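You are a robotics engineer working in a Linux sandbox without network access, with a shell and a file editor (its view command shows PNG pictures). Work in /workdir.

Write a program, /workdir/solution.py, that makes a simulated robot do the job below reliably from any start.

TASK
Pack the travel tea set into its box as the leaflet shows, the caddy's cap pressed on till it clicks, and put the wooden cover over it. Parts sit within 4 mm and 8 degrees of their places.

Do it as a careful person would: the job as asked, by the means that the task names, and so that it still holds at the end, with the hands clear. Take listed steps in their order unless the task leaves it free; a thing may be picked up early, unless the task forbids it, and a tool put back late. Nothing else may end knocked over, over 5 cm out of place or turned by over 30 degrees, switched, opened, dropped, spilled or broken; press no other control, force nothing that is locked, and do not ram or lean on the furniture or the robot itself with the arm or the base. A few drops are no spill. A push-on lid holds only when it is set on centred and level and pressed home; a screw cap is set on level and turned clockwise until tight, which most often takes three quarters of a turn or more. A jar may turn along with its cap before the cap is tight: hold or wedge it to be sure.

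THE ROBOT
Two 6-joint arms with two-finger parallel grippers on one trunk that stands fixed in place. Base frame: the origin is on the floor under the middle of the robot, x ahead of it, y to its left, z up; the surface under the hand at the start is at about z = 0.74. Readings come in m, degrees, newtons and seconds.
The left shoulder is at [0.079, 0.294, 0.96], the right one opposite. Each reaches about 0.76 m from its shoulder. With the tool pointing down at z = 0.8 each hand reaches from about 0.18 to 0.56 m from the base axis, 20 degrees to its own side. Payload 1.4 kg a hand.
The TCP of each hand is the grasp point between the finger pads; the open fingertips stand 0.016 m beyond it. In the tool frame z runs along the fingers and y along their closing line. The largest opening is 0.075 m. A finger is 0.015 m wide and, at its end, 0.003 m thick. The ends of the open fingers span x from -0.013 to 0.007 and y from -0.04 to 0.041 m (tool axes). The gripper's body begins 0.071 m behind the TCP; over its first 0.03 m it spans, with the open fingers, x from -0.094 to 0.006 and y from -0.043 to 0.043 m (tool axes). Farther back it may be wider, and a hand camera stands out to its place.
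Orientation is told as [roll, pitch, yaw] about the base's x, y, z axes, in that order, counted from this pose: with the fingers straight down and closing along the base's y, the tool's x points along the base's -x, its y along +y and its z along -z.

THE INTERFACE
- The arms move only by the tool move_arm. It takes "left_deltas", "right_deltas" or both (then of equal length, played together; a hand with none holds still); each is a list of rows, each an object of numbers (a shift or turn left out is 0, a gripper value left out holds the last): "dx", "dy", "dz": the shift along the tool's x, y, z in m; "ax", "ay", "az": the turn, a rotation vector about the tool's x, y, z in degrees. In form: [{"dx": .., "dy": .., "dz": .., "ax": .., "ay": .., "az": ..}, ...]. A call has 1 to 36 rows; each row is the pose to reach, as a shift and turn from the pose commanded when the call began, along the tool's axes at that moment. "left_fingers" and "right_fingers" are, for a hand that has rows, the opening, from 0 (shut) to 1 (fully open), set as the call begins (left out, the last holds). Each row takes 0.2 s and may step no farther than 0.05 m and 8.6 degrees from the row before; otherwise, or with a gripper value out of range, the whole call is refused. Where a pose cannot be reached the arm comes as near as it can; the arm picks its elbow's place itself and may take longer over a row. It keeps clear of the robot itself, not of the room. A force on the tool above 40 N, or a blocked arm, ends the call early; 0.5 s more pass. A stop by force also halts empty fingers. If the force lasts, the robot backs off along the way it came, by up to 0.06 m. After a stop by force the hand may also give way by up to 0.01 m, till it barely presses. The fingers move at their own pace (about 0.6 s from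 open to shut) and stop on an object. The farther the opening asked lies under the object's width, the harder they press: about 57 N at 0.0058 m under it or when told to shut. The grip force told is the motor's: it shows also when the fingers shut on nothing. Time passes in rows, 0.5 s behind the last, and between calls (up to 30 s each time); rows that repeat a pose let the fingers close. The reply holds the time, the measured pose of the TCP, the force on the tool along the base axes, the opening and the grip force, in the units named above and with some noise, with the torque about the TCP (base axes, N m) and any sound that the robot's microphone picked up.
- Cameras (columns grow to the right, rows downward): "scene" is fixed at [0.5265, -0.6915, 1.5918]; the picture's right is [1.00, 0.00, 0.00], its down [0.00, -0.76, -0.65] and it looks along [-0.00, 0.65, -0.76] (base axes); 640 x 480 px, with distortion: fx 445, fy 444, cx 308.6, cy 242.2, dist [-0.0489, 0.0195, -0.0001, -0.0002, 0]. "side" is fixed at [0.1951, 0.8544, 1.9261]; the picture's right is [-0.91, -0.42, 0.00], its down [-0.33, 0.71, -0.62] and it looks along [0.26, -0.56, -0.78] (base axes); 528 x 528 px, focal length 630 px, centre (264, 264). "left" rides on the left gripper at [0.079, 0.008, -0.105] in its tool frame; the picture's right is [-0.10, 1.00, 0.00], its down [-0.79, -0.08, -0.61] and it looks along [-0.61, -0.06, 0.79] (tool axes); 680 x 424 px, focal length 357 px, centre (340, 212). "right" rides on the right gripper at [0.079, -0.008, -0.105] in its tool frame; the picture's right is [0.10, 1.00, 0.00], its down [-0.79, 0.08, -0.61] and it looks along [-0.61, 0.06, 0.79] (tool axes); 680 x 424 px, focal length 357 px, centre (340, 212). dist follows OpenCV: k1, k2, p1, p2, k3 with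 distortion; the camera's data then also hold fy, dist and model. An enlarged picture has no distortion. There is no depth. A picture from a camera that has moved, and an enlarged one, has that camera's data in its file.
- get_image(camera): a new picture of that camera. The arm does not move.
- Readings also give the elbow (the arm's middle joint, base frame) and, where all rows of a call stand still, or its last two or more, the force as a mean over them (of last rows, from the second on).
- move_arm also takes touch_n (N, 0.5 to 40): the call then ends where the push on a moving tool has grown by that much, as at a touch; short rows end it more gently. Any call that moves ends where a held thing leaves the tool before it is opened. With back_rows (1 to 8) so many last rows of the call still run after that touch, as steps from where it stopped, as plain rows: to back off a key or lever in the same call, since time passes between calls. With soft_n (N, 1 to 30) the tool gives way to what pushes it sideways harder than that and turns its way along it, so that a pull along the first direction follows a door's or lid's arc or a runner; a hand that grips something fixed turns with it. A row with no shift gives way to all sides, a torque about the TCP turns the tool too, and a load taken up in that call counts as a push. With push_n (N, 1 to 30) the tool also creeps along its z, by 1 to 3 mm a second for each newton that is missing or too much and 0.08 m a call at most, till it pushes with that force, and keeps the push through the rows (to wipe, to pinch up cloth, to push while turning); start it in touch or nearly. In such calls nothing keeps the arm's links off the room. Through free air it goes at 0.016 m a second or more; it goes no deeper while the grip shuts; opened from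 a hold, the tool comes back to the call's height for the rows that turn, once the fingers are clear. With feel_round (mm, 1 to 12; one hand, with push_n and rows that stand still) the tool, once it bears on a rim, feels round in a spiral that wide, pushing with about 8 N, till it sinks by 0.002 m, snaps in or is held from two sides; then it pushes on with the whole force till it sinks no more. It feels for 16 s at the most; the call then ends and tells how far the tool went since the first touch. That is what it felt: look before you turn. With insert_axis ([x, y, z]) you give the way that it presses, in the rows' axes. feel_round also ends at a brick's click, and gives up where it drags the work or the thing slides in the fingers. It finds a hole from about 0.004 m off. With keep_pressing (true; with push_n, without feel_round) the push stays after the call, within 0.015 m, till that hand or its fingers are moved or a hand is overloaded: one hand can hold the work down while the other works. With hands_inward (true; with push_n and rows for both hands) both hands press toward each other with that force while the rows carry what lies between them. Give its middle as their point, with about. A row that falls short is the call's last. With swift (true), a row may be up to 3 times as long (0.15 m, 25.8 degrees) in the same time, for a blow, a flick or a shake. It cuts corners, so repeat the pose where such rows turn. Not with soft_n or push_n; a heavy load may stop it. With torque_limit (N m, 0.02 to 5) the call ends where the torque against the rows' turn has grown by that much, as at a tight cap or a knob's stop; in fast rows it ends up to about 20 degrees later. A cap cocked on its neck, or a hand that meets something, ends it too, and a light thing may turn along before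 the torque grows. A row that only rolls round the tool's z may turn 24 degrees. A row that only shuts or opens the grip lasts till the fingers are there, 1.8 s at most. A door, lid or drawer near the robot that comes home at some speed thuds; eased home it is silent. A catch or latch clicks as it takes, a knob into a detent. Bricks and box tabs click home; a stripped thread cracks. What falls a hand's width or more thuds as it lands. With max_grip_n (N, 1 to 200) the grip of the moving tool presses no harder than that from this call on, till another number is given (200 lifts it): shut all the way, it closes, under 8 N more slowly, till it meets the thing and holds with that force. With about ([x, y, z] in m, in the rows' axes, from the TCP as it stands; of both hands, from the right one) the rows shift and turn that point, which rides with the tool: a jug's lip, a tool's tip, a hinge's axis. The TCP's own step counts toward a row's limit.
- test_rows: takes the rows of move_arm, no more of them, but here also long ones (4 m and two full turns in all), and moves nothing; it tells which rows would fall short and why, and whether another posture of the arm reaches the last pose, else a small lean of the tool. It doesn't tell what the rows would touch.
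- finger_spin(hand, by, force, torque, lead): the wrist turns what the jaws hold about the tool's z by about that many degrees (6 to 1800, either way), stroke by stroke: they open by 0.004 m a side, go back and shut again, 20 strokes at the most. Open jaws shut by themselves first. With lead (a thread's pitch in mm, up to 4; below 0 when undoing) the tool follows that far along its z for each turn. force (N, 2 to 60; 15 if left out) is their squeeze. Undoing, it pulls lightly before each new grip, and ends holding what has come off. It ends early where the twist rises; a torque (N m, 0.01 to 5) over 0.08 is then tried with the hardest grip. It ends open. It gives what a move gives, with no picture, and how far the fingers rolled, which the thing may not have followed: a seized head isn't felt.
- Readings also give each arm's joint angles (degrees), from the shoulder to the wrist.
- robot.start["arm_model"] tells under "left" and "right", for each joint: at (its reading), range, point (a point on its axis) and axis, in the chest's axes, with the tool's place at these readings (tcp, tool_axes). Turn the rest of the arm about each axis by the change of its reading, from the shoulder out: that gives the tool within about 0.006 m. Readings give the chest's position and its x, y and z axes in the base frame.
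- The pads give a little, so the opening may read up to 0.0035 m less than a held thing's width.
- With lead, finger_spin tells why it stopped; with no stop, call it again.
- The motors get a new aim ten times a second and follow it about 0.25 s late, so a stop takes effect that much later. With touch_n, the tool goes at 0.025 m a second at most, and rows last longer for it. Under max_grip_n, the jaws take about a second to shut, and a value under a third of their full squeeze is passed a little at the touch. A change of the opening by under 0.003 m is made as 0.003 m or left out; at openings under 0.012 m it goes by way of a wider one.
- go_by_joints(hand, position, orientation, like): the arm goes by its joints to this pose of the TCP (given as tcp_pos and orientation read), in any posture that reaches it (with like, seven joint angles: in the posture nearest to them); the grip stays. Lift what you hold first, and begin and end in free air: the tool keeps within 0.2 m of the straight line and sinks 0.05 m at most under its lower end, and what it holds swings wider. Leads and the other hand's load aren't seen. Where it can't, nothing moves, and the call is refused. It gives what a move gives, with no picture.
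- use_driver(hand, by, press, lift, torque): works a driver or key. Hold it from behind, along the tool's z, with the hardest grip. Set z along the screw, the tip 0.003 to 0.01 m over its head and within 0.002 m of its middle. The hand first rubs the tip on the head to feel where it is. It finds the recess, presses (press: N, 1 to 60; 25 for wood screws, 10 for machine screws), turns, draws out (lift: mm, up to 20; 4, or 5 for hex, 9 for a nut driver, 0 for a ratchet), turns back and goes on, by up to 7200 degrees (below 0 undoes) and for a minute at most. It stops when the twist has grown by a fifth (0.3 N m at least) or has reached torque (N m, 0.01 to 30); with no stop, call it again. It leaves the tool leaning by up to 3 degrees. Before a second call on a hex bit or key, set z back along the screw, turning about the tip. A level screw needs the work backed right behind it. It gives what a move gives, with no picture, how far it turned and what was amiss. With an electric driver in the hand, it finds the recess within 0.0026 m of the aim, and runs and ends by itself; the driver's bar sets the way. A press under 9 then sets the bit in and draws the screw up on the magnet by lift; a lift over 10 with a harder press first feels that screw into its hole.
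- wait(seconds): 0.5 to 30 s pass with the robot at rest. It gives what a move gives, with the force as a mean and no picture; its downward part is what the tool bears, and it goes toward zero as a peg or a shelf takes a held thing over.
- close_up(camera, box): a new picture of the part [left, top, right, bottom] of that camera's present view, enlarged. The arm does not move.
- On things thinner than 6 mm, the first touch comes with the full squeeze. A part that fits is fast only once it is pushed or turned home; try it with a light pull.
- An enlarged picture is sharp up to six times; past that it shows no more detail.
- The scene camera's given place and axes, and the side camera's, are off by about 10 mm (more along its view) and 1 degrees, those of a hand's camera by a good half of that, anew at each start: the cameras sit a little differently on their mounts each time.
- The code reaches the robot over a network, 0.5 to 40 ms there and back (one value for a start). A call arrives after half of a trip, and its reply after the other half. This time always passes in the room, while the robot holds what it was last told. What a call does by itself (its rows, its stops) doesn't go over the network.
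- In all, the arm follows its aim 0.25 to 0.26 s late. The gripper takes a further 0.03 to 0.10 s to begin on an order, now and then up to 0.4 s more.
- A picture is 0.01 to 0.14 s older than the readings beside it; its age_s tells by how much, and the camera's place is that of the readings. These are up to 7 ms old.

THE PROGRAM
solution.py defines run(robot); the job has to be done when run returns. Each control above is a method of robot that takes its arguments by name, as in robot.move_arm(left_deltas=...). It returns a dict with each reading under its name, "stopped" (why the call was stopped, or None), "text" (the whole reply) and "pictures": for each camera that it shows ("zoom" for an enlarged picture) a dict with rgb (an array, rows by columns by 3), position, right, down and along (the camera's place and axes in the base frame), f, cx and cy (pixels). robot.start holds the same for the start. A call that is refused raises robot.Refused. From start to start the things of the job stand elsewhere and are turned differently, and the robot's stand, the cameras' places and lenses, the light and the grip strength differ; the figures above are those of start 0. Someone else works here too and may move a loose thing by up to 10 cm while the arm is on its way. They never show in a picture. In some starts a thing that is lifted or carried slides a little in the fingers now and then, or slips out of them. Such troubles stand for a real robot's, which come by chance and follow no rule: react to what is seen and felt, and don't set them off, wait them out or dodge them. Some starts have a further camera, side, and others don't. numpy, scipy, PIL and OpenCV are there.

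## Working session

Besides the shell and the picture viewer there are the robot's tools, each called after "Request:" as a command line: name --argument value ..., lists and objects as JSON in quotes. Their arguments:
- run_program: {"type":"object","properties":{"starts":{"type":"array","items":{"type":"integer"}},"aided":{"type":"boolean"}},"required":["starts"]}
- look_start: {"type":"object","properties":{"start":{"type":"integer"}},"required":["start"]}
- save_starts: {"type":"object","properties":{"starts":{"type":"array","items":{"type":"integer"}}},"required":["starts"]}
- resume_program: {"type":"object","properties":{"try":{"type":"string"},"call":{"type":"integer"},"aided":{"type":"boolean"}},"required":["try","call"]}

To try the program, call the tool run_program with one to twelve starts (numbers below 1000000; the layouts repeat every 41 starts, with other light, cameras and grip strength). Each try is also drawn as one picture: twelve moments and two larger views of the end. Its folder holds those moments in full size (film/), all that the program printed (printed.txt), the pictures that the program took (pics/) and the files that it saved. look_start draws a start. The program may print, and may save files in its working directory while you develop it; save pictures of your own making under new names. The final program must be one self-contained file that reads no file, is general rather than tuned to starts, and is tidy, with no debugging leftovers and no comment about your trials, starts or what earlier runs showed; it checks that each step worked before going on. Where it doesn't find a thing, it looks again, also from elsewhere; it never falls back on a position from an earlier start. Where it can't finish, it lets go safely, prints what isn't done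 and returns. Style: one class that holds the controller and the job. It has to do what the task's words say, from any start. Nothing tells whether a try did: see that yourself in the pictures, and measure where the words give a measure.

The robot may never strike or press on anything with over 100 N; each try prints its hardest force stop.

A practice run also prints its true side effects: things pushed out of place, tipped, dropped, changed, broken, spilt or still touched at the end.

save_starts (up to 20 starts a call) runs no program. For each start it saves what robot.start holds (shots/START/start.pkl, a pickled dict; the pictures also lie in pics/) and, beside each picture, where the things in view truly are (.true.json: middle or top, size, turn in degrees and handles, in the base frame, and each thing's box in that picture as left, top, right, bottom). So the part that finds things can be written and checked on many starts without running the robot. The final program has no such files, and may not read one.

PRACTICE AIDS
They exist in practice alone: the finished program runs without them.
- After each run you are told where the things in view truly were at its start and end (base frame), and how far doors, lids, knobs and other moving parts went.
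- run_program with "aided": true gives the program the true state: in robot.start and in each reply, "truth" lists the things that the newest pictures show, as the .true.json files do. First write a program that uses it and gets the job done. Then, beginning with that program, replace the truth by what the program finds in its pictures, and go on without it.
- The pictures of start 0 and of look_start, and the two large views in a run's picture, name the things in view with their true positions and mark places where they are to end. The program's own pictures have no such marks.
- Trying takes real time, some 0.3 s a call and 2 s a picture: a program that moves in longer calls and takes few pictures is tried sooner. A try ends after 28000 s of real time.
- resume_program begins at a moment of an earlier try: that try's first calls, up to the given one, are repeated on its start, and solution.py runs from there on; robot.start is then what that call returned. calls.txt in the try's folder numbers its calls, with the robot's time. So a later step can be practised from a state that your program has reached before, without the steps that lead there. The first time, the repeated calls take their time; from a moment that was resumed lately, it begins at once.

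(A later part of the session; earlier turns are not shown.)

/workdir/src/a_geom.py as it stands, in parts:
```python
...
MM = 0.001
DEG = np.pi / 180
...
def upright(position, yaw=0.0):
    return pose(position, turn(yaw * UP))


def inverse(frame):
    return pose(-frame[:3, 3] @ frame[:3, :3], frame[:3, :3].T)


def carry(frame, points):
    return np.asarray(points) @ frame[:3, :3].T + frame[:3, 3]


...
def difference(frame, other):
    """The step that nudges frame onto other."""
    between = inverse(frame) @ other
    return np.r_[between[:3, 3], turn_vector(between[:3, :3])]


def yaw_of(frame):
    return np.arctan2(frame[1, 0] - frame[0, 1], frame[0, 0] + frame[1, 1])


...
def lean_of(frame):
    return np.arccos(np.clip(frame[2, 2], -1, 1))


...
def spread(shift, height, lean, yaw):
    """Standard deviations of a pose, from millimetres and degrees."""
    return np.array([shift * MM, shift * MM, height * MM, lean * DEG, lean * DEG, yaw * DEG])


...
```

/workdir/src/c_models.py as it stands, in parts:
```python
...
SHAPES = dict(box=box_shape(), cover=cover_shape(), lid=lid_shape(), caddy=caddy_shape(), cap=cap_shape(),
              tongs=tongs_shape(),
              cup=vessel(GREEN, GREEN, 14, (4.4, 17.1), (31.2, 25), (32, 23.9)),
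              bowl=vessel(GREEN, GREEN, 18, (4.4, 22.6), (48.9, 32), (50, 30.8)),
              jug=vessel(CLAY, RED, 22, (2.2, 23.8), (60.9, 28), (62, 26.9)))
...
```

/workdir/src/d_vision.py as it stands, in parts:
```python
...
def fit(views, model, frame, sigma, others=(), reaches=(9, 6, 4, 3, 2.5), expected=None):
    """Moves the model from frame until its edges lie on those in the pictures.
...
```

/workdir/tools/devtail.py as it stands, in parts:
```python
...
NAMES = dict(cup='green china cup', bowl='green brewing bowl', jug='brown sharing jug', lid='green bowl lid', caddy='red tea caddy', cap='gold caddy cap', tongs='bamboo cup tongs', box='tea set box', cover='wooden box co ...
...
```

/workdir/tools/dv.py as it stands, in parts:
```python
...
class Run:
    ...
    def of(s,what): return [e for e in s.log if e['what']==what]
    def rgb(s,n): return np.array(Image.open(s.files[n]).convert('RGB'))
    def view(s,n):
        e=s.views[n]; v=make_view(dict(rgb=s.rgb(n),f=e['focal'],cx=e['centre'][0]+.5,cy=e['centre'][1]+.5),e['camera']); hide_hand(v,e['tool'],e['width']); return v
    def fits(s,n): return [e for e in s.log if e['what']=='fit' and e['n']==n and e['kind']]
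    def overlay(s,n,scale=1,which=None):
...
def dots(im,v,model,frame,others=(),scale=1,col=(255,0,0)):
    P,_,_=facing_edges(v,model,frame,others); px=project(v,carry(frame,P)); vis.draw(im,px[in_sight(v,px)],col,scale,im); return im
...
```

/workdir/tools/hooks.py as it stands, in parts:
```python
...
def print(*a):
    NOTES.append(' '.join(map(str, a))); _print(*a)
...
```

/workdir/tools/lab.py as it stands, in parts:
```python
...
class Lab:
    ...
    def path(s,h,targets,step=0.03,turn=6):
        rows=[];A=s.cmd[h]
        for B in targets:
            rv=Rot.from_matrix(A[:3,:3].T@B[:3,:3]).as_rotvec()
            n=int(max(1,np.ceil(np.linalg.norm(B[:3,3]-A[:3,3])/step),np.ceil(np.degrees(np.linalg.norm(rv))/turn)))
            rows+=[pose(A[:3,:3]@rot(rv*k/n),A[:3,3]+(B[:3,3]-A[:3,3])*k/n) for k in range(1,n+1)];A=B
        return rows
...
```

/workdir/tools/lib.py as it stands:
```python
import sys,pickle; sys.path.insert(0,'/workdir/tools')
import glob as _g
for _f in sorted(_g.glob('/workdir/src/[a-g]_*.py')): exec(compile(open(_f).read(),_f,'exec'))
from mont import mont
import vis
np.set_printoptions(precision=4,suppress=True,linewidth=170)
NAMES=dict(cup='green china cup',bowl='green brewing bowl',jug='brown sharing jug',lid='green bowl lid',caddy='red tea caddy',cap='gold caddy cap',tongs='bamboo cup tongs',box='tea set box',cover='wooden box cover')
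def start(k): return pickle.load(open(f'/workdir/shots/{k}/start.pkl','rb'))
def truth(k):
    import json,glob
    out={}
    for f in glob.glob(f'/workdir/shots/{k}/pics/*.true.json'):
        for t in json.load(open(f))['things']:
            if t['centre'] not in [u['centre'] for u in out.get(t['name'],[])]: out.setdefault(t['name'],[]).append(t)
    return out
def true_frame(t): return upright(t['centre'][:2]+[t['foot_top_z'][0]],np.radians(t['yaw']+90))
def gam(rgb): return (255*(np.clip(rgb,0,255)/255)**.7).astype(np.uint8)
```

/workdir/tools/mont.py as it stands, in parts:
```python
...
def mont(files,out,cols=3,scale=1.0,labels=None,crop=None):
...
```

```bash
cd /workdir/tools; cat > cupoff.py <<'E'
from dv import *
import re
np.set_printoptions(precision=1,suppress=True,linewidth=220)
def last_truth(R):
    return [e['out']['truth'] for e in R.of('call') if e['out'].get('truth')]
for d in sorted(glob.glob(f'/workdir/runs/{sys.argv[1]}_*')):
    R=Run(os.path.basename(d)); seq=[]
    for T in last_truth(R):
        b=[t for t in T if t['name']==NAMES['box']]
        if not b: continue
        B=upright(b[0]['centre'][:2]+[0.74],np.radians(b[0]['yaw']+90))
        cs=sorted([(carry(inverse(B),t['centre'])/MM-[-43,82,0],t['tilt']) for t in T if t['name']==NAMES['cup']],key=lambda c:c[0][2])
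        cs=[c for c in cs if np.hypot(*c[0][:2])<8]
        cs=[c for k,c in enumerate(cs) if abs(c[0][2]-28-10*k)<1.2]
        s=' '.join(f"({c[0][0]:.0f},{c[0][1]:.0f})"+(f"t{c[1]:.0f}" if c[1] else '') for c in cs)
        if s and (not seq or len(cs)>seq[-1][0]): seq.append([len(cs),s])
        elif s and len(cs)==seq[-1][0]: seq[-1][1]=s
    print(os.path.basename(d),' | '.join(s for _,s in seq))
E
python cupoff.py 025; grep -h -A12 "step cup" ../runs/025_start8/notes.txt | cut -c1-130 | head -34
```

```text
025_start0 (1,-1)t1 | (1,-1) (1,-2)t1 | (1,-1) (1,-2) (1,-2) | (1,-1) (2,-2) (2,-3) (2,-2)
025_start1 (1,-0) | (1,-0) (1,-0) | (1,-0) (1,-0) (2,-2) | (1,-0) (1,-0) (2,-1) (2,-2)
025_start10 (1,-2)t1 | (1,-2) (1,-3) | (1,-2) (1,-2) (0,-3) | (1,-2) (1,-2) (1,-3) (1,-3)
025_start11 
025_start12 (-0,1) | (-0,1) (-0,1) | (-0,1) (-0,1) (-0,-0) | (-0,1) (-0,1) (1,-0) (1,-0)
025_start13 (-1,-0) | (-1,-0) (-2,-1) | (-1,-0) (-2,-1) (-2,-1)t2 | (-1,-0) (-2,-1) (-2,-1) (-2,-0)
025_start14 (-1,-1) | (-1,-1) (-2,-1) | (-2,-1) (-1,-1) (-1,-1) | (-1,-1) (-1,-1) (-1,-1) (-2,-1)
025_start2 (0,1)t1 | (0,1) (0,0) | (0,1) (0,0) (-1,0) | (0,1) (0,0) (0,0) (-1,-1)
025_start5 (-1,2)t1 | (-1,2) (-1,1) | (-1,2) (-1,1) (-1,2) | (-1,2) (-1,1) (-1,2) (-1,2)
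025_start6 (1,-1) | (1,-1) (1,-1) | (1,-1) (1,-1) (1,-1)t2 | (1,-1) (1,-1) (1,-1) (1,-1)
025_start8 (-2,1) | (-2,1) (-2,1) | (-2,1) (-2,2) (-3,2) | (-2,1) (-2,2) (-3,2) (-3,2)
025_start9 (-0,-0) | (-0,1) (-0,1) | (-0,1) (-0,1) (1,-0) | (-0,1) (-0,1) (1,-0) (1,-0)
[116] step cup
[124] picked cup left tilt 14 w 48.3 calls 8 [-2.   0.7 -0.7  0.1  0.8  0.1]
[126]   miss [ 1.5 -0.4 36.  -0.3 -0.4  0.2] grip [-0.  -0.   0.  -0.1  0.  -0. ] sag [-0.  -0.3 -0.  -0.1 -0.  -0. ]
[128]   miss [ 0.2 -0.  17.3 -0.3 -0.5  0.1] grip [-0.1  0.1  0.1  0.2  0.  -0. ] sag [-0.1 -0.1 -0.1 -0.  -0.  -0. ]
[131]   miss [-0.8  0.2  0.2 -0.4 -0.3  0.1] grip [-0.3  0.   0.1 -0.1  0.1  0. ] sag [-0.1 -0.1 -0.1 -0.  -0.  -0. ]
[131] placed calls 7
[134] seated cup True [ -0.6   0.2  -0.1   0.    0.2 -11.9]
[134] step cup
Trying again, as the cup isn't where it was.
[138] step cup
[149] picked cup left tilt 13 w 48.3 calls 8 [ 1.4 -0.2  1.5  0.7 -0.   0.1]
[151]   miss [-0.2  1.9 44.5 -0.   0.   0.2] grip [ 0.1 -0.  -0.1  0.1 -0.1  0. ] sag [ 0.  -0.1 -0.2  0.1  0.1 -0. ]
[153]   miss [-1.   0.1 25.  -0.   0.1  0.1] grip [-0.1  0.   0.  -0.   0.  -0. ] sag [ 0.  -0.1 -0.2 -0.   0.1  0. ]
[156]   miss [-1.4  0.6  6.3 -0.1  0.5  0.2] grip [-0.3  0.2  0.2  0.1  0.2  0. ] sag [ 0.  -0.1 -0.2 -0.   0.1  0. ]
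[156] placed calls 7
[159] seated cup True [-2.1  0.7 -0.  -0.2  0.2 -5.9]
[159] step cup
[167] picked cup left tilt 14 w 47.9 calls 8 [ 0.2  0.3 -0.4  0.8  0.5  0.2]
[169]   miss [ 1.5  0.4 44.5 -0.3  0.5  0.5] grip [ 0.2 -0.  -0.1  0.1 -0.1  0. ] sag [ 0.  -0.1 -0.  -0.1  0.   0. ]
[171]   miss [-1.   0.6 25.4 -0.1  0.1  0.4] grip [-0.1 -0.   0.1 -0.1  0.  -0. ] sag [ 0.  -0.2  0.2 -0.2  0.   0. ]
[174]   miss [-1.7  1.1  4.6 -0.1  0.4  0.4] grip [-0.1  0.1  0.1 -0.   0.1 -0. ] sag [ 0.  -0.2  0.2 -0.2  0.   0. ]
[174] placed calls 7
[177] seated cup True [ 0.   0.1 -0.3  0.5 -0.5  6.4]
[177] step cup
[185] picked cup left tilt 14 w 48.3 calls 8 [-0.4  0.6 -0.6  1.1  0.7  0.1]
[187]   miss [-0.3  1.8 45.1  0.1 -0.3  0.2] grip [ 0.   0.   0.   0.2 -0.2  0. ] sag [ 0.  -0.2 -0.1  0.1  0.  -0. ]
[189]   miss [-0.6  1.  24.9 -0.1 -0.2 -0. ] grip [ 0.  -0.  -0.  -0.1 -0.  -0. ] sag [ 0.1 -0.2 -0.1  0.1  0.  -0. ]
[192]   miss [ 1.3  0.9  4.  -0.  -1.4 -0. ] grip [ 2.6 -0.2 -1.5  0.1 -1.1  0. ] sag [ 0.1 -0.2 -0.1  0.1  0.  -0. ]
[192] placed calls 7
[195] seated cup True [ -0.4   0.4   0.2  -0.3   0.2 -30. ]
[195] step caddy
[204] picked caddy right tilt 14 w 44.4 calls 9 [-2.7 -0.1  0.4 -0.6 -0.2 -0. ]
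[206]   miss [-1.2  0.5 33.1  0.3  0.5 -0.2] grip [-0.3  0.1  0.  -0.   0.2  0. ] sag [-0.  -0.2 -0.  -0.3  0.  -0. ]
[208]   miss [ 0.5  0.3 16.6  0.1  0.1 -0.2] grip [-0.1 -0.2 -0.  -0.2  0.1 -0. ] sag [-0.  -0.2 -0.1 -0.1  0.  -0. ]
```

```bash
cd /workdir/tools; cat > t13.py <<'E'
from dv import *
np.set_printoptions(precision=1,suppress=True,linewidth=220)
ims=[]
for name,n in (('025_start0',70),('025_start8',257),('025_start13',293)):
    R=Run(name); n=max(k for k in R.views if k<=n); prev=max(k for k in R.views if k<n)
    for k in (prev,n):
        print(name,k,[(e['kind'],round(e['match']['quality'],2),round(e['match']['seen'],2),e['match']['count']) for e in R.fits(k)][:14])
        ims.append(R.overlay(k))
mont(ims,'/workdir/view/m.png',2,1,['']*6)
E
python t13.py; grep -B6 -A3 "Trying" ../runs/025_start0/notes.txt | cut -c1-150;  grep -B5 "Trying.*tongs" ../runs/025_start8/notes.txt | cut -c1-150; grep -B3 "Trying.*made" ../runs/025_start13/notes.txt | cut -c1-150; cat ../src/d_vision.py
```

```text
025_start0 67 [('bowl', np.float64(0.92), np.float64(0.61), np.int64(54)), ('bowl', np.float64(0.92), np.float64(0.61), np.int64(54)), ('bowl', np.float64(0.79), np.float64(0.58), np.int64(45)), ('bowl', np.float64(0.67), np.float64(0.62), np.int64(40)), ('box', np.float64(0.77), np.float64(0.44), np.int64(90)), ('box', np.float64(0.78), np.float64(0.44), np.int64(91)), ('box', np.float64(0.77), np.float64(0.44), np.int64(90)), ('box', np.float64(0.78), np.float64(0.44), np.int64(91))]
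025_start0 70 [('box', np.float64(0.58), np.float64(0.09), np.int64(14)), ('box', 0.0, np.float64(0.08), 0), ('box', np.float64(0.58), np.float64(0.09), np.int64(14)), ('box', np.float64(0.58), np.float64(0.09), np.int64(14))]
025_start8 254 [('tongs', np.float64(0.72), np.float64(0.64), np.int64(64)), ('tongs', np.float64(0.72), np.float64(0.64), np.int64(64)), ('tongs', np.float64(0.72), np.float64(0.64), np.int64(64)), ('tongs', np.float64(0.62), np.float64(0.64), np.int64(56)), ('tongs', np.float64(0.54), np.float64(0.64), np.int64(50)), ('tongs', np.float64(0.68), np.float64(0.64), np.int64(61)), ('tongs', np.float64(0.69), np.float64(0.65), np.int64(64)), ('tongs', np.float64(0.52), np.float64(0.69), np.int64(53)), ('box', np.float64(0.88), np.float64(0.47), np.int64(74)), ('box', np.float64(0.65), np.float64(0.47), np.int64(53)), ('box', np.float64(0.88), np.float64(0.47), np.int64(74)), ('box', np.float64(0.88), np.float64(0.47), np.int64(74))]
025_start8 257 [('tongs', np.float64(0.53), np.float64(0.66), np.int64(48)), ('tongs', np.float64(0.58), np.float64(0.64), np.int64(52)), ('tongs', np.float64(0.58), np.float64(0.64), np.int64(52)), ('tongs', np.float64(0.53), np.float64(0.66), np.int64(48)), ('tongs', np.float64(0.61), np.float64(0.69), np.int64(39)), ('tongs', np.float64(0.56), np.float64(0.69), np.int64(35)), ('tongs', np.float64(0.42), np.float64(0.7), np.int64(30)), ('tongs', np.float64(0.55), np.float64(0.64), np.int64(31))]
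025_start13 291 [('cover', np.float64(1.0), np.float64(0.2), np.int64(52)), ('cover', np.float64(0.98), np.float64(0.2), np.int64(51)), ('cover', np.float64(1.0), np.float64(0.2), np.int64(52)), ('cover', np.float64(1.0), np.float64(0.2), np.int64(52))]
025_start13 293 [('cover', np.float64(0.36), np.float64(0.53), np.int64(56)), ('cover', np.float64(0.37), np.float64(0.8), np.int64(89)), ('cover', np.float64(0.26), np.float64(0.53), np.int64(41)), ('cover', np.float64(0.34), np.float64(0.8), np.int64(84)), ('cover', np.float64(0.35), np.float64(0.79), np.int64(78)), ('cover', np.float64(0.37), np.float64(0.8), np.int64(91)), ('cover', np.float64(0.3), np.float64(0.47), np.int64(43)), ('cover', np.float64(0.37), np.float64(0.53), np.int64(58)), ('cover', np.float64(0.35), np.float64(0.46), np.int64(48)), ('cover', np.float64(0.35), np.float64(0.47), np.int64(49))]
[31] step bowl
[60] picked bowl right tilt 37 w 61.6 calls 9 [ 0.2 -0.3  0.3 -0.   0.1 -0.2]
[62]   miss [-3.8  0.  33.2 -1.6  2.1  0.4] grip [-1.4 -1.5  1.4 -1.8  1.  -0. ] sag [ 0.  -0.3 -0.1 -0.6 -0.  -0.1]
[64]   miss [-1.5  0.1 14.4 -0.1 -0.1 -0.2] grip [-0.1 -0.1  0.  -0.1  0.  -0. ] sag [ 0.  -0.2 -0.6 -0.3 -0.  -0.1]
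[67]   miss [-2.2 -0.1 -0.1  0.1  0.3 -0.2] grip [-0.1  0.1 -0.   0.2  0.1  0. ] sag [ 0.  -0.2 -0.6 -0.3 -0.  -0.1]
[67] placed calls 7
Trying again, as the box isn't where it was.
[72] step lid
[81] picked lid left tilt 22 w 16.8 calls 9 [-0.8  0.2 -0.4  0.1 -0.1  0. ]
[83]   miss [-0.7  2.5 27.7 -0.   0.2  0.5] grip [-0.  -0.   0.1  0.  -0.1  0. ] sag [ 0.  -0.2 -0.  -0.1 -0.1 -0. ]
[248]   miss [ 0.9  3.5 13.   0.7  0.5 -0.2] grip [-0.2  2.9  2.3  0.6  0.2 -0. ] sag [-0.  -0.  -0.   0.  -0.   0.1]
[250]   miss [-1.1  1.  10.1  1.1  0.6 -0.2] grip [-0.1  0.7  0.6  0.3  0.1  0. ] sag [-0.1 -0.  -0.  -0.  -0.  -0. ]
[252]   miss [-0.3 -1.7  8.4  0.7  0.6 -0.3] grip [ 0.1 -0.7 -0.6 -0.4 -0.  -0.1] sag [-0.1 -0.  -0.  -0.  -0.  -0. ]
[254]   miss [ 0.5 -0.5 10.1  1.   0.4 -0.5] grip [-0.   0.6  0.4  0.2 -0.   0.1] sag [-0. -0. -0. -0. -0.  0.]
[257] placed calls 13
Trying again, as the tongs can't be made out in the fingers.
[279] seated cup True [ -0.5  -0.5   0.3  -0.9  -2.4 -12.1]
[291] picked cover right tilt 61 w 11.5 calls 9 [-1.4 -1.1  2.  -0.5 -0.2 -0. ]
[293] placed calls 2
Trying again, as the cover can't be made out in the fingers.
# ------------------------------------------------------------------ vision

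PAINT_AXES = np.array([[1 / 3, 1 / 3, 1 / 3], [-2, 2, 0], [0, 1.4, -1.4]], np.float32)
RAY_STEPS = np.cumsum(np.linspace(1.5, 13, 26)) * MM


def tones(rgb):
    """Brightness, greenness and yellowness; their differences don't depend on the light."""
    return np.log(np.maximum(rgb, 0) + 20) @ PAINT_AXES.T


def make_view(picture, camera):
    rgb = cv2.GaussianBlur(picture["rgb"].astype(np.float32), (0, 0), 0.7)
    return Record(rgb=rgb, camera=camera, focal=picture["f"], slopes={},
                  centre=np.array([picture["cx"], picture["cy"]]) - 0.5,
                  hidden=np.zeros(rgb.shape[:2], np.uint8))


def camera_of(picture):
    axes = np.transpose([picture["right"], picture["down"], picture["along"]])
    return pose(picture["position"], Rotation.from_matrix(axes).as_matrix())


def project(view, points):
    local = (points - view.camera[:3, 3]) @ view.camera[:3, :3]
    return local[..., :2] / np.maximum(local[..., 2:], 0.01) * view.focal + view.centre


def lookup(image, pixels, method=cv2.INTER_LINEAR):
    pixels = pixels.astype(np.float32)
    return cv2.remap(image, pixels[..., 0], pixels[..., 1], method, borderMode=cv2.BORDER_REPLICATE)


def in_sight(view, pixels):
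    height, width = view.hidden.shape
    inside = np.all((pixels > 4) & (pixels < [width - 5, height - 5]), -1)
    column, row = np.moveaxis(np.clip(pixels, 0, [width - 1, height - 1]).astype(int), -1, 0)
    return inside & (view.hidden[row, column] == 0)


def hide(view, points):
    """Marks the outline of these points, and a margin, as hidden."""
    outline = cv2.convexHull(project(view, points).round().astype(np.int32))
    cv2.fillConvexPoly(view.hidden, outline, 1)
    cv2.polylines(view.hidden, [outline], True, 1, 8)


def hide_hand(view, tool, width):
    """Marks what the camera's own fingers and gripper cover."""
    body = np.array([(x, y, -66) for x in (9, -94) for y in (-60, 60)]) * MM
    for corners in (*both_fingers(np.vstack([FINGER, FINGER_ROOT]), width), body):
        hide(view, carry(tool, corners))


def cone_outline(side, eye):
    """The two lines where a cone turns away from the eye."""
    length = np.linalg.norm(side.end - side.start)
    axis, flare = (side.end - side.start) / length, (side.radii[1] - side.radii[0]) / length
    height = (eye - side.start) @ axis
    toward = eye - side.start - height * axis
    cosine = (side.radii[0] + flare * height) / (np.linalg.norm(toward) + 1e-9)
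    if abs(cosine) > 0.95:
        return np.zeros((0, 12))
    along = (np.arange(side.count)[:, None] + 0.5) / side.count * length
    rows = []
    for sign in (-1, 1):
        outward = cosine * unit(toward) + sign * np.sqrt(1 - cosine ** 2) * np.cross(axis, unit(toward))
        points = side.start + along * axis + (side.radii[0] + flare * along) * outward
        rows.append(np.c_[points, np.tile(np.r_[axis + flare * outward, -outward, side.paint], (side.count, 1))])
    return np.vstack(rows)


def facing_edges(view, model, frame, others=()):
    """Points, normals in the picture and paints of the edges that no body hides."""
    eye = carry(inverse(frame), view.camera[:3, 3])
    sight = unit(eye - model.edges[:, :3])
    first, second = np.sum(sight * model.edges[:, 12:15], 1), np.sum(sight * model.edges[:, 15:18], 1)
    shown = np.where(model.edges[:, 18] > 0, first * second < 0, (first > 0.05) & (second > 0.05))
    rows = np.vstack([model.edges[shown, :12]] + [cone_outline(side, eye) for side in model.cones])
    rays = rows[:, None, :3] + unit(eye - rows[:, :3])[:, None] * RAY_STEPS[:, None]
    free = model.body(rays).min(1) > -0.7 * MM
    for other, place in others:
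        free &= other.body(carry(inverse(place) @ frame, rays)).min(1) > 0.3 * MM
    rows = rows[free & ((carry(frame, rows[:, :3]) - view.camera[:3, 3]) @ view.camera[:3, 2] > 0.03)]
    pixels, ahead, inward = (project(view, carry(frame, rows[:, :3] + 1e-4 * step))
                             for step in (0, rows[:, 3:6], rows[:, 6:9]))
    normals = unit((ahead - pixels)[:, ::-1] * [-1, 1])
    normals *= np.where(np.sum(normals * (inward - pixels), 1) < 0, -1, 1)[:, None]
    return rows[:, :3], normals, rows[:, 9:12]


def trace(view, pixels, normals, paints, reach):
    """Looks along each normal for a sharp edge: how far, whether found, whether the paint is right."""
    steps = np.arange(-reach - 5, reach + 5.1, 0.5)
    line = pixels[:, None] + steps[:, None] * normals[:, None]
    aside = (normals[:, ::-1] * [-1, 1])[:, None]
    colours = sum(lookup(view.rgb, line + k * aside, cv2.INTER_CUBIC) for k in (-1.5, 0, 1.5)) / 3
    shades = tones(colours)
    painted = np.einsum("nsc,nc->ns", shades, paints)
    behind = np.max([np.roll(painted, -depth, 1) for depth in (3, 6, 9)], 0) - np.roll(painted, 3, 1)
    fitting = np.where(paints.any(1, keepdims=True), np.clip(behind / 0.2 - 0.15, 0, 1), 1)
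    sharpness = np.linalg.norm((np.roll(shades, -2, 1) - np.roll(shades, 2, 1)) * [2, 0.8, 0.8], axis=2)
    peak = (sharpness >= np.roll(sharpness, 1, 1)) & (sharpness > np.roll(sharpness, -1, 1))
    peak &= (sharpness > 0.07) & (np.abs(steps) <= reach)
    merit = peak * (fitting + 0.04) * np.minimum(sharpness, 0.5) * np.exp(-1.5 * (steps / reach) ** 2)
    best = merit.argmax(1)
    # The middle of the edge is taken from the plain colours, where blur doesn't shift it.
    change = np.roll(colours, -1, 1) - np.roll(colours, 1, 1)
    rise = np.einsum("nsc,nc->ns", change, change[np.arange(len(best)), best])
    rise *= np.abs(steps - steps[best, None]) <= 1.5
    rise = np.maximum(rise - 0.4 * rise.max(1, keepdims=True), 0) + 1e-9
    return rise @ steps / rise.sum(1), merit.max(1) > 0.01, fitting[np.arange(len(best)), best] > 0.03


def fit(views, model, frame, sigma, others=(), reaches=(9, 6, 4, 3, 2.5), expected=None):
    """Moves the model from frame until its edges lie on those in the pictures.

    sigma tells how far it may be from the expected pose.  quality is the share of
    the edges in sight that were met, and seen is their share of all facing edges.
    """
    expected = frame if expected is None else expected
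    for reach in reaches:
        matches, proper, facing, shown = [], [], 0, 0
        for view in views:
            points, normals, paints = facing_edges(view, model, frame, others)
            pixels = project(view, carry(frame, points))
            clear = in_sight(view, pixels)
            facing, shown = facing + len(points), shown + clear.sum()
            if clear.any():
                offsets, found, painted = trace(view, pixels[clear], normals[clear], paints[clear], reach)
                goals = np.sum(pixels * normals, 1)[clear] + offsets
                matches.append((view, points[clear][found], normals[clear][found], goals[found]))
                proper += list(painted[found])
        if sum(proper) < 12:
            return Record(frame=frame, quality=0.0, seen=shown / max(facing, 1), count=0)
        for _ in range(3):
            misses, slopes = (np.concatenate(part) for part in zip(*(edge_misses(frame, *m) for m in matches)))
            scale = max(0.5, reach / 5)
            weights = 1 / (scale ** 2 + misses ** 2) * min(0.5, 60 / len(misses))
            certainty = slopes.T @ (weights[:, None] * slopes)
            pull = difference(frame, expected) / sigma ** 2 - slopes.T @ (weights * misses)
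            frame = nudged(frame, np.linalg.solve(certainty + np.diag(sigma ** -2), pull))
    met = np.sum((np.abs(misses) < 1.2) & proper)
    return Record(frame=frame, start=expected, quality=met / shown, seen=shown / facing, count=met)


def edge_misses(frame, view, points, normals, goals):
    """Pixels by which edge points miss their goals, and how a nudge changes that."""
    to_camera = inverse(view.camera) @ frame
    local = carry(to_camera, points)
    flat = np.sum(local[:, :2] / local[:, 2:] * normals, 1)
    pull = (np.c_[normals, -flat] * view.focal / local[:, 2:]) @ to_camera[:3, :3]
    return flat * view.focal + normals @ view.centre - goals, np.c_[pull, np.cross(points, pull)]


def paint_slopes(view, paint, blur):
    """The gradient of a paint over the picture."""
    if (paint, blur) not in view.slopes:
        smooth = cv2.GaussianBlur(tones(view.rgb) @ np.float32(paint), (0, 0), blur)
        view.slopes[paint, blur] = np.dstack([cv2.Sobel(smooth, -1, 1, 0), cv2.Sobel(smooth, -1, 0, 1)]) * (blur / 3)
    return view.slopes[paint, blur]


def scan(view, model, frame, shifts, blur, others=(), plain=False):
    """How well the model's painted edges, and the plain ones too if asked, lie on the picture after each shift."""
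    points, normals, paints = facing_edges(view, model, frame, others)
    used = np.flatnonzero(paints.any(1) | plain)
    used = used[::1 + len(used) // 100]
    total, shown = np.zeros(len(shifts)), np.zeros(len(shifts))
    for paint in set(map(tuple, paints[used])):
        rows = used[(paints[used] == paint).all(1)]
        pixels = project(view, carry(frame, points[rows]) + shifts[:, None])
        slopes = lookup(paint_slopes(view, paint if any(paint) else DARK, blur), pixels)
        length, clear = np.hypot(slopes[..., 0], slopes[..., 1]) + 1e-6, in_sight(view, pixels)
        cosine = np.einsum("snc,nc->sn", slopes, normals[rows]) / length
        cosine = cosine if any(paint) else np.abs(cosine)
        total += np.sum(clear * cosine * cosine * cosine * length / (length + 0.08), 1)
        shown += clear.sum(1)
    return total / np.maximum(shown, max(0.7 * len(used), 12))


def search(view, model, frame, span, yaws=(0,), blur=2.0, others=(), count=3):
    """The likeliest places of the model within span of frame, at the same height."""
    step = blur * np.linalg.norm(frame[:3, 3] - view.camera[:3, 3]) / view.focal
    tiles = int(np.ceil(span / (12 * step)))
    ticks = np.linspace(-1, 1, 2 * int(span / tiles / step) + 3) * span / tiles
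    shifts = np.array([(x, y, 0) for x in ticks for y in ticks])
    places = []
    for i, j in np.ndindex(tiles, tiles):
        middle = shifted(frame, np.array([2 * i + 1 - tiles, 2 * j + 1 - tiles, 0]) * span / tiles)
        for yaw in yaws:
            trial = middle @ upright((0, 0, 0), yaw)
            scores = scan(view, model, trial, shifts, blur, others)
            places.append((scores.max(), shifted(trial, shifts[scores.argmax()])))
    chosen = []
    for score, place in sorted(places, key=lambda entry: -entry[0]):
        apart = all(np.linalg.norm(place[:3, 3] - other[:3, 3]) > 6 * step for other in chosen)
        if apart and score > 0.1 and len(chosen) < count:
            chosen.append(place)
    return chosen


def slides(view, model, tool, grip, others, count=4):
    """The likeliest poses of a held thing that has slid or turned between the pads."""
    along = np.array([-0.5, 0, 0.87])
    steps = [depth * along + height * np.cross(along, (0, 1, 0))
             for depth in range(-12, 13, 2) for height in np.arange(-12, 12.1, 0.5)]
    shifts, places = np.array(steps) @ tool[:3, :3].T * MM, []
    for angle in np.arange(-18, 19, 1.5):
        frame = tool @ pose(rotation=turn([0, angle * DEG, 0])) @ grip
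        scores = scan(view, model, frame, shifts, 1.2, others, plain=True)
        places.append((scores.max(), shifted(frame, shifts[scores.argmax()])))
    return [place for _, place in sorted(places, key=lambda entry: -entry[0])[:count]]


def support(match):
    return match.quality * match.count


def best_fit(views, model, frames, sigma, others=(), reaches=(14, 9, 6, 4, 3, 2.5), expected=None):
    """The fit, from any of the frames, that meets the most edges."""
    fits = [fit(views, model, frame, sigma, others, reaches, expected) for frame in frames]
    return max(fits, key=support, default=Record(frame=np.eye(4), quality=0.0, seen=0.0, count=0))


def settle(view, model, frames, sigma, others, reaches):
    """Fits from the frames, and again from beside the result, where a twin edge may have held it."""
    close = (4, 3, 2.5, 2.5)
    match = max((best_fit([view], model, frames, sigma, others, steps) for steps in (reaches, close)), key=support)
    if match.quality < 0.25:
        return match
    beside = [shifted(match.frame, view.camera[:3, 1] * step * MM) for step in (-1.2, 1.2)]
    return max(match, best_fit([view], model, beside, sigma, others, close, match.start), key=support)


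def fit_mount(picture, mount, width):
    """Where the camera really sits on the gripper, from the outline of the fingers."""
    red = dict(picture, rgb=picture["rgb"][..., [0, 0, 0]])
    view, model = make_view(red, mount), finger_shape(width)
    sideways, depths = np.arange(-16, 17), np.arange(-24, 25, 2)
    shifts = np.array(np.meshgrid(sideways, sideways, depths)).reshape(3, -1).T @ mount[:3, :3].T * MM
    guess = pose(shifts[scan(view, model, np.eye(4), shifts, 2.5).argmax()])
    match = fit([view], model, guess, spread(8, 8, 0.5, 0.5), reaches=(10, 8, 6, 4, 3, 2.5, 2.5))
    return inverse(match.frame) @ mount, match.quality


def spout_yaw(view, jug, others):
    """The turn of the jug that lays the edges of its spout best on the picture."""
    yaws, scores = np.arange(-180, 180) * DEG, []
    for yaw in yaws:
        frame = jug @ upright((0, 0, 0), yaw)
        points, normals, _ = facing_edges(view, SPOUT, frame, [(SHAPES["jug"], jug), *others])
        pixels = project(view, carry(frame, points))
        slopes = lookup(paint_slopes(view, CLAY, 1.5), pixels[None])[0] if len(points) else normals
        length = np.linalg.norm(slopes, axis=1) + 1e-6
        scores.append(np.sum(in_sight(view, pixels) * (np.sum(slopes * normals, 1) / length) ** 5 * length / (length + 0.1)))
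    return yaws[np.argmax(scores)], max(scores)
```

View /workdir/view/m.png

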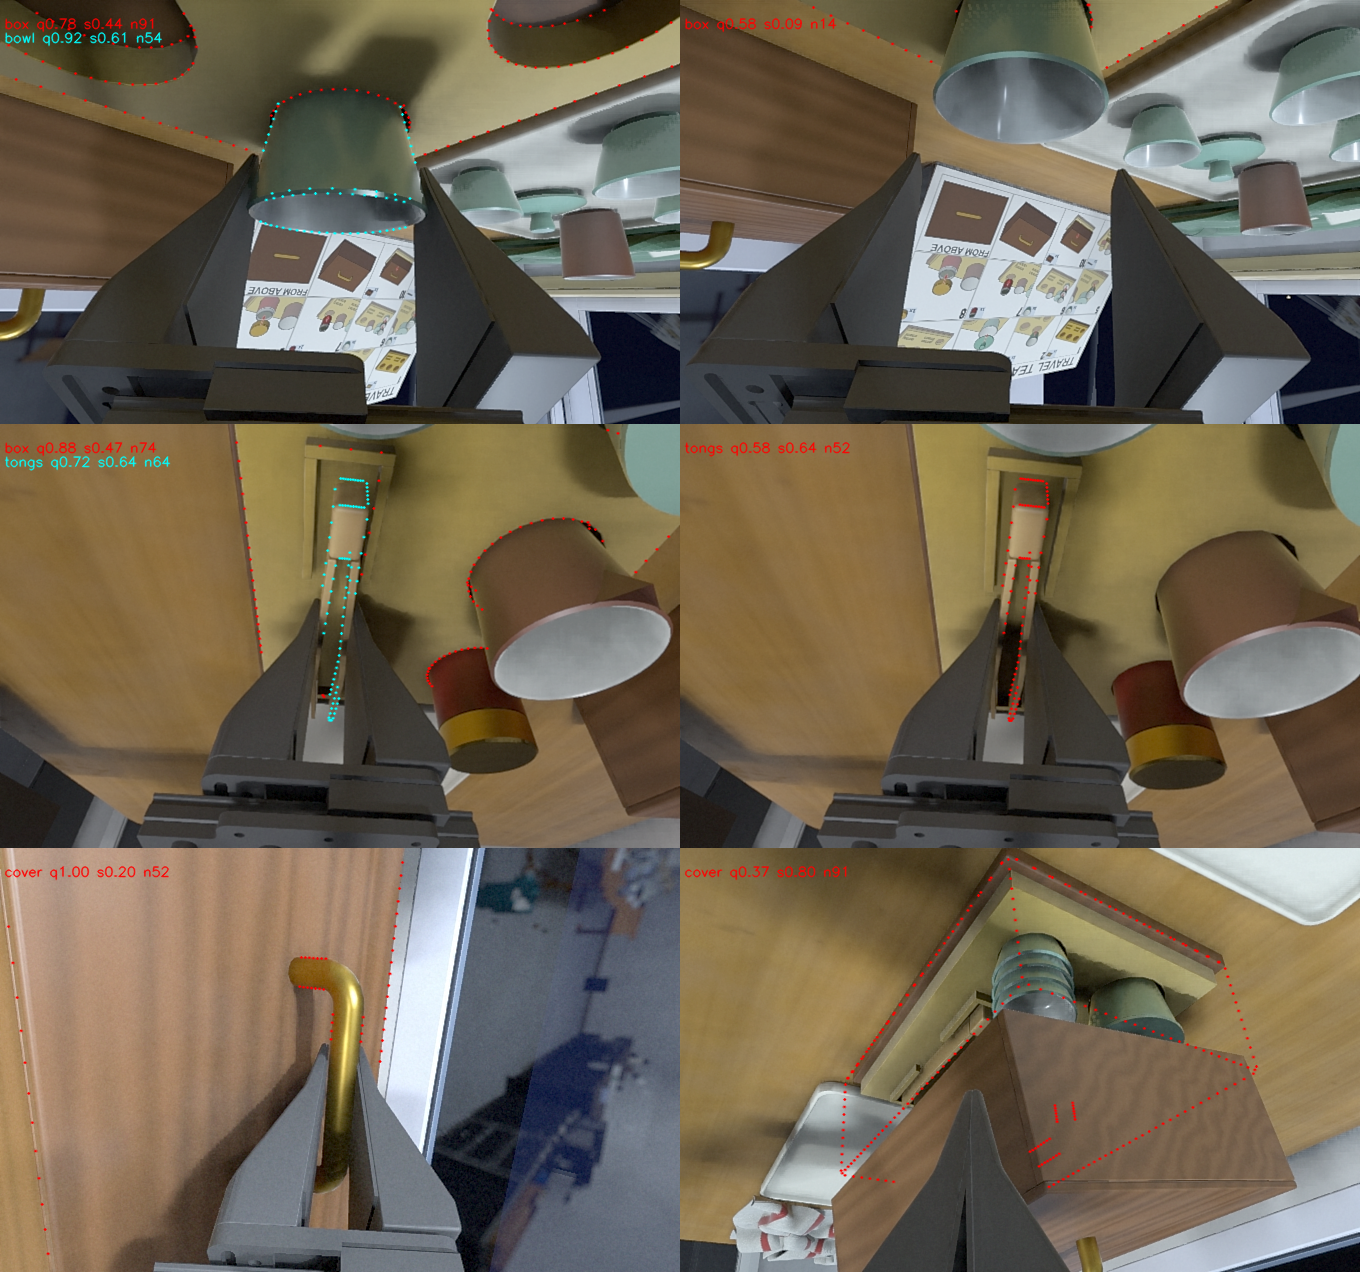

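```bash
cd /workdir/tools; cat > t14.py <<'E'
from dv import *
np.set_printoptions(precision=1,suppress=True,linewidth=220)
ims=[]
R=Run('025_start13'); v=R.view(293); e=R.fits(293)[0]
im=gam(R.rgb(293)); dots(im,v,SHAPES['cover'],e['start'],[],1,(0,255,255)); dots(im,v,SHAPES['cover'],e['match']['frame'],[],1,(255,0,0)); ims.append(im)
t=[t for t in R.views[293]['truth'] if t['name']==NAMES['cover']][0]; print(t['centre'],t['tilt'],t['yaw'],carry(e['start'],[0,0,0.0605]),lean_of(e['start'])/DEG,yaw_of(e['start'])/DEG)
for reaches in ((14,9,6,4,3,2.5),(30,20,14,9,6,4,3,2.5),(45,30,20,14,9,6,4,3,2.5)):
    m=fit([v],SHAPES['cover'],e['start'],spread(5,5,4,4),[(SHAPES[a],b) for a,b in e['others']],reaches); print(reaches,m.quality,m.count,difference(e['start'],m.frame)/U)
im=gam(R.rgb(293)); dots(im,v,SHAPES['cover'],m.frame,[],1,(255,0,0)); ims.append(im)
R=Run('025_start8')
for n in (246,257):
    n=max(k for k in R.views if k<=n)
    im=R.overlay(n,3,['tongs'])[60:60+424*2,760:760+340*2-180]; ims.append(np.rot90(im).copy()[:424,:680]) 
mont(ims,'/workdir/view/m.png',2,1,['']*6)
for d in sorted(glob.glob('/workdir/runs/025_*')):
    R=Run(os.path.basename(d))
    print(os.path.basename(d),[round(float(max(f['match']['quality'] for f in R.fits(n) if f['kind']=='tongs')),2) for n,e in R.views.items() if e['load']=='tongs'],[round(e['width']/MM,1) for n,e in R.views.items() if e['load']=='tongs'][:1],'cover',[round(float(max(f['match']['quality'] for f in R.fits(n) if f['kind']=='cover')),2) for n,e in R.views.items() if e['zoom'] and any(f['kind']=='cover' for f in R.fits(n))])
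E
python t14.py; grep -n -i -A22 "def tongs\|def make_tongs" ../src/c_models.py | head -40
```

```text
[0.47, -0.059, 0.906] 10 -90.0 [ 0.5 -0.   0.9] 0.48921544488091706 1.8338856335464735
(14, 9, 6, 4, 3, 2.5) 0.3782051282051282 59 [-7.1 -1.2  2.1 -1.8  3.  -0.5]
(30, 20, 14, 9, 6, 4, 3, 2.5) 0.4720496894409938 76 [-8.7 -1.5 -0.1 -1.6  5.6 -0.4]
(45, 30, 20, 14, 9, 6, 4, 3, 2.5) 0.4720496894409938 76 [-9.1 -1.7  0.1 -1.6  5.7 -0.2]
025_start0 [0.85, 0.82, 0.67, 0.79] [14.8] cover []
025_start1 [0.84, 0.74, 0.75, 0.78, 0.77, 0.76, 0.76, 0.73, 0.72, 0.7, 0.74, 0.79, 0.75, 0.75] [13.4] cover []
025_start10 [0.86, 0.69, 0.79, 0.78, 0.79, 0.81, 0.78, 0.8, 0.88] [13.1] cover []
025_start11 [] [] cover []
025_start12 [0.86, 0.78, 0.77, 0.66] [14.9] cover []
025_start13 [0.9, 0.87, 0.8, 0.8, 0.74, 0.81, 0.69] [14.8] cover []
025_start14 [0.89, 0.84, 0.76, 0.75, 0.7] [14.8] cover []
025_start2 [0.91, 0.85, 0.81, 0.81, 0.76, 0.8, 0.8, 0.69] [14.7] cover []
025_start5 [0.91, 0.82, 0.74, 0.74, 0.79, 0.68] [14.9] cover []
025_start6 [0.88, 0.85, 0.79, 0.82, 0.84, 0.68] [14.7] cover []
025_start8 [0.86, 0.64, 0.74, 0.77, 0.76, 0.72, 0.61, 0.85, 0.72, 0.75, 0.7, 0.77, 0.71] [12.9] cover []
025_start9 [0.9, 0.87, 0.79, 0.75, 0.81, 0.81, 0.77, 0.71] [15.0] cover []
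67:def tongs_shape():
68-    """Two strips that bow out from the joint, which is at the +y end."""
69-    outer, inner = np.array([(6.5, -70), (8.35, -29), (5.2, 50), (5, 69)]), np.array([(2.6, 50), (5.9, -29), (4.1, -70)])
70-    sides = [polyline(line, 6) for strip in (outer, inner) for line in (strip, strip[::-1] * [-1, 1])]
71-    ends = [polyline(line, 0.8) for line in ([(4, 69.6), (-4, 69.6)], [(-2, 50.3), (2, 50.3)],
72-                                             [(4.4, -70), (6.2, -70)], [(-6.2, -70), (-4.4, -70)])]
73-    edges = []
74-    for path in sides + ends:
75-        edges += [level_edge(path, 0.2, 0, -90, OUTLINE, BAMBOO), level_edge(path, 16, 0, 90, OUTLINE, BAMBOO),
76-                  level_edge(path, 16, 0, 90, RIDGE, ANY)]
77-    heights = np.linspace(2, 14, 6)[:, None] * UP
78-    for x, y in ((6.5, -70), (-6.5, -70), (4.8, 69.8), (-4.8, 69.8)):
79-        edges.append(edge(heights + [x, y, 0], np.sign([x, 0, 0]), np.sign([0, y, 0]), OUTLINE, BAMBOO))
80-
81-    def body(points):
82-        middle = np.interp(points[..., 1], [-0.07, -0.029, 0.05], [5.3 * MM, 7.1 * MM, 3.9 * MM])
83-        return np.maximum(block(9, 70, 0, 16)(points), np.abs(np.abs(points[..., 0]) - middle) - 1.2 * MM)
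84-    return shape(edges, [], union(body, block(5, 10, 0, 16, (0, 60))), 16, 70)
85-
86-
87-def spout_shape():
88-    """The jug's spout, a wedge that points along +y."""
89-    tip, keel = np.array([0, 36, 62.0]), np.array([0, 27, 47.0])
```

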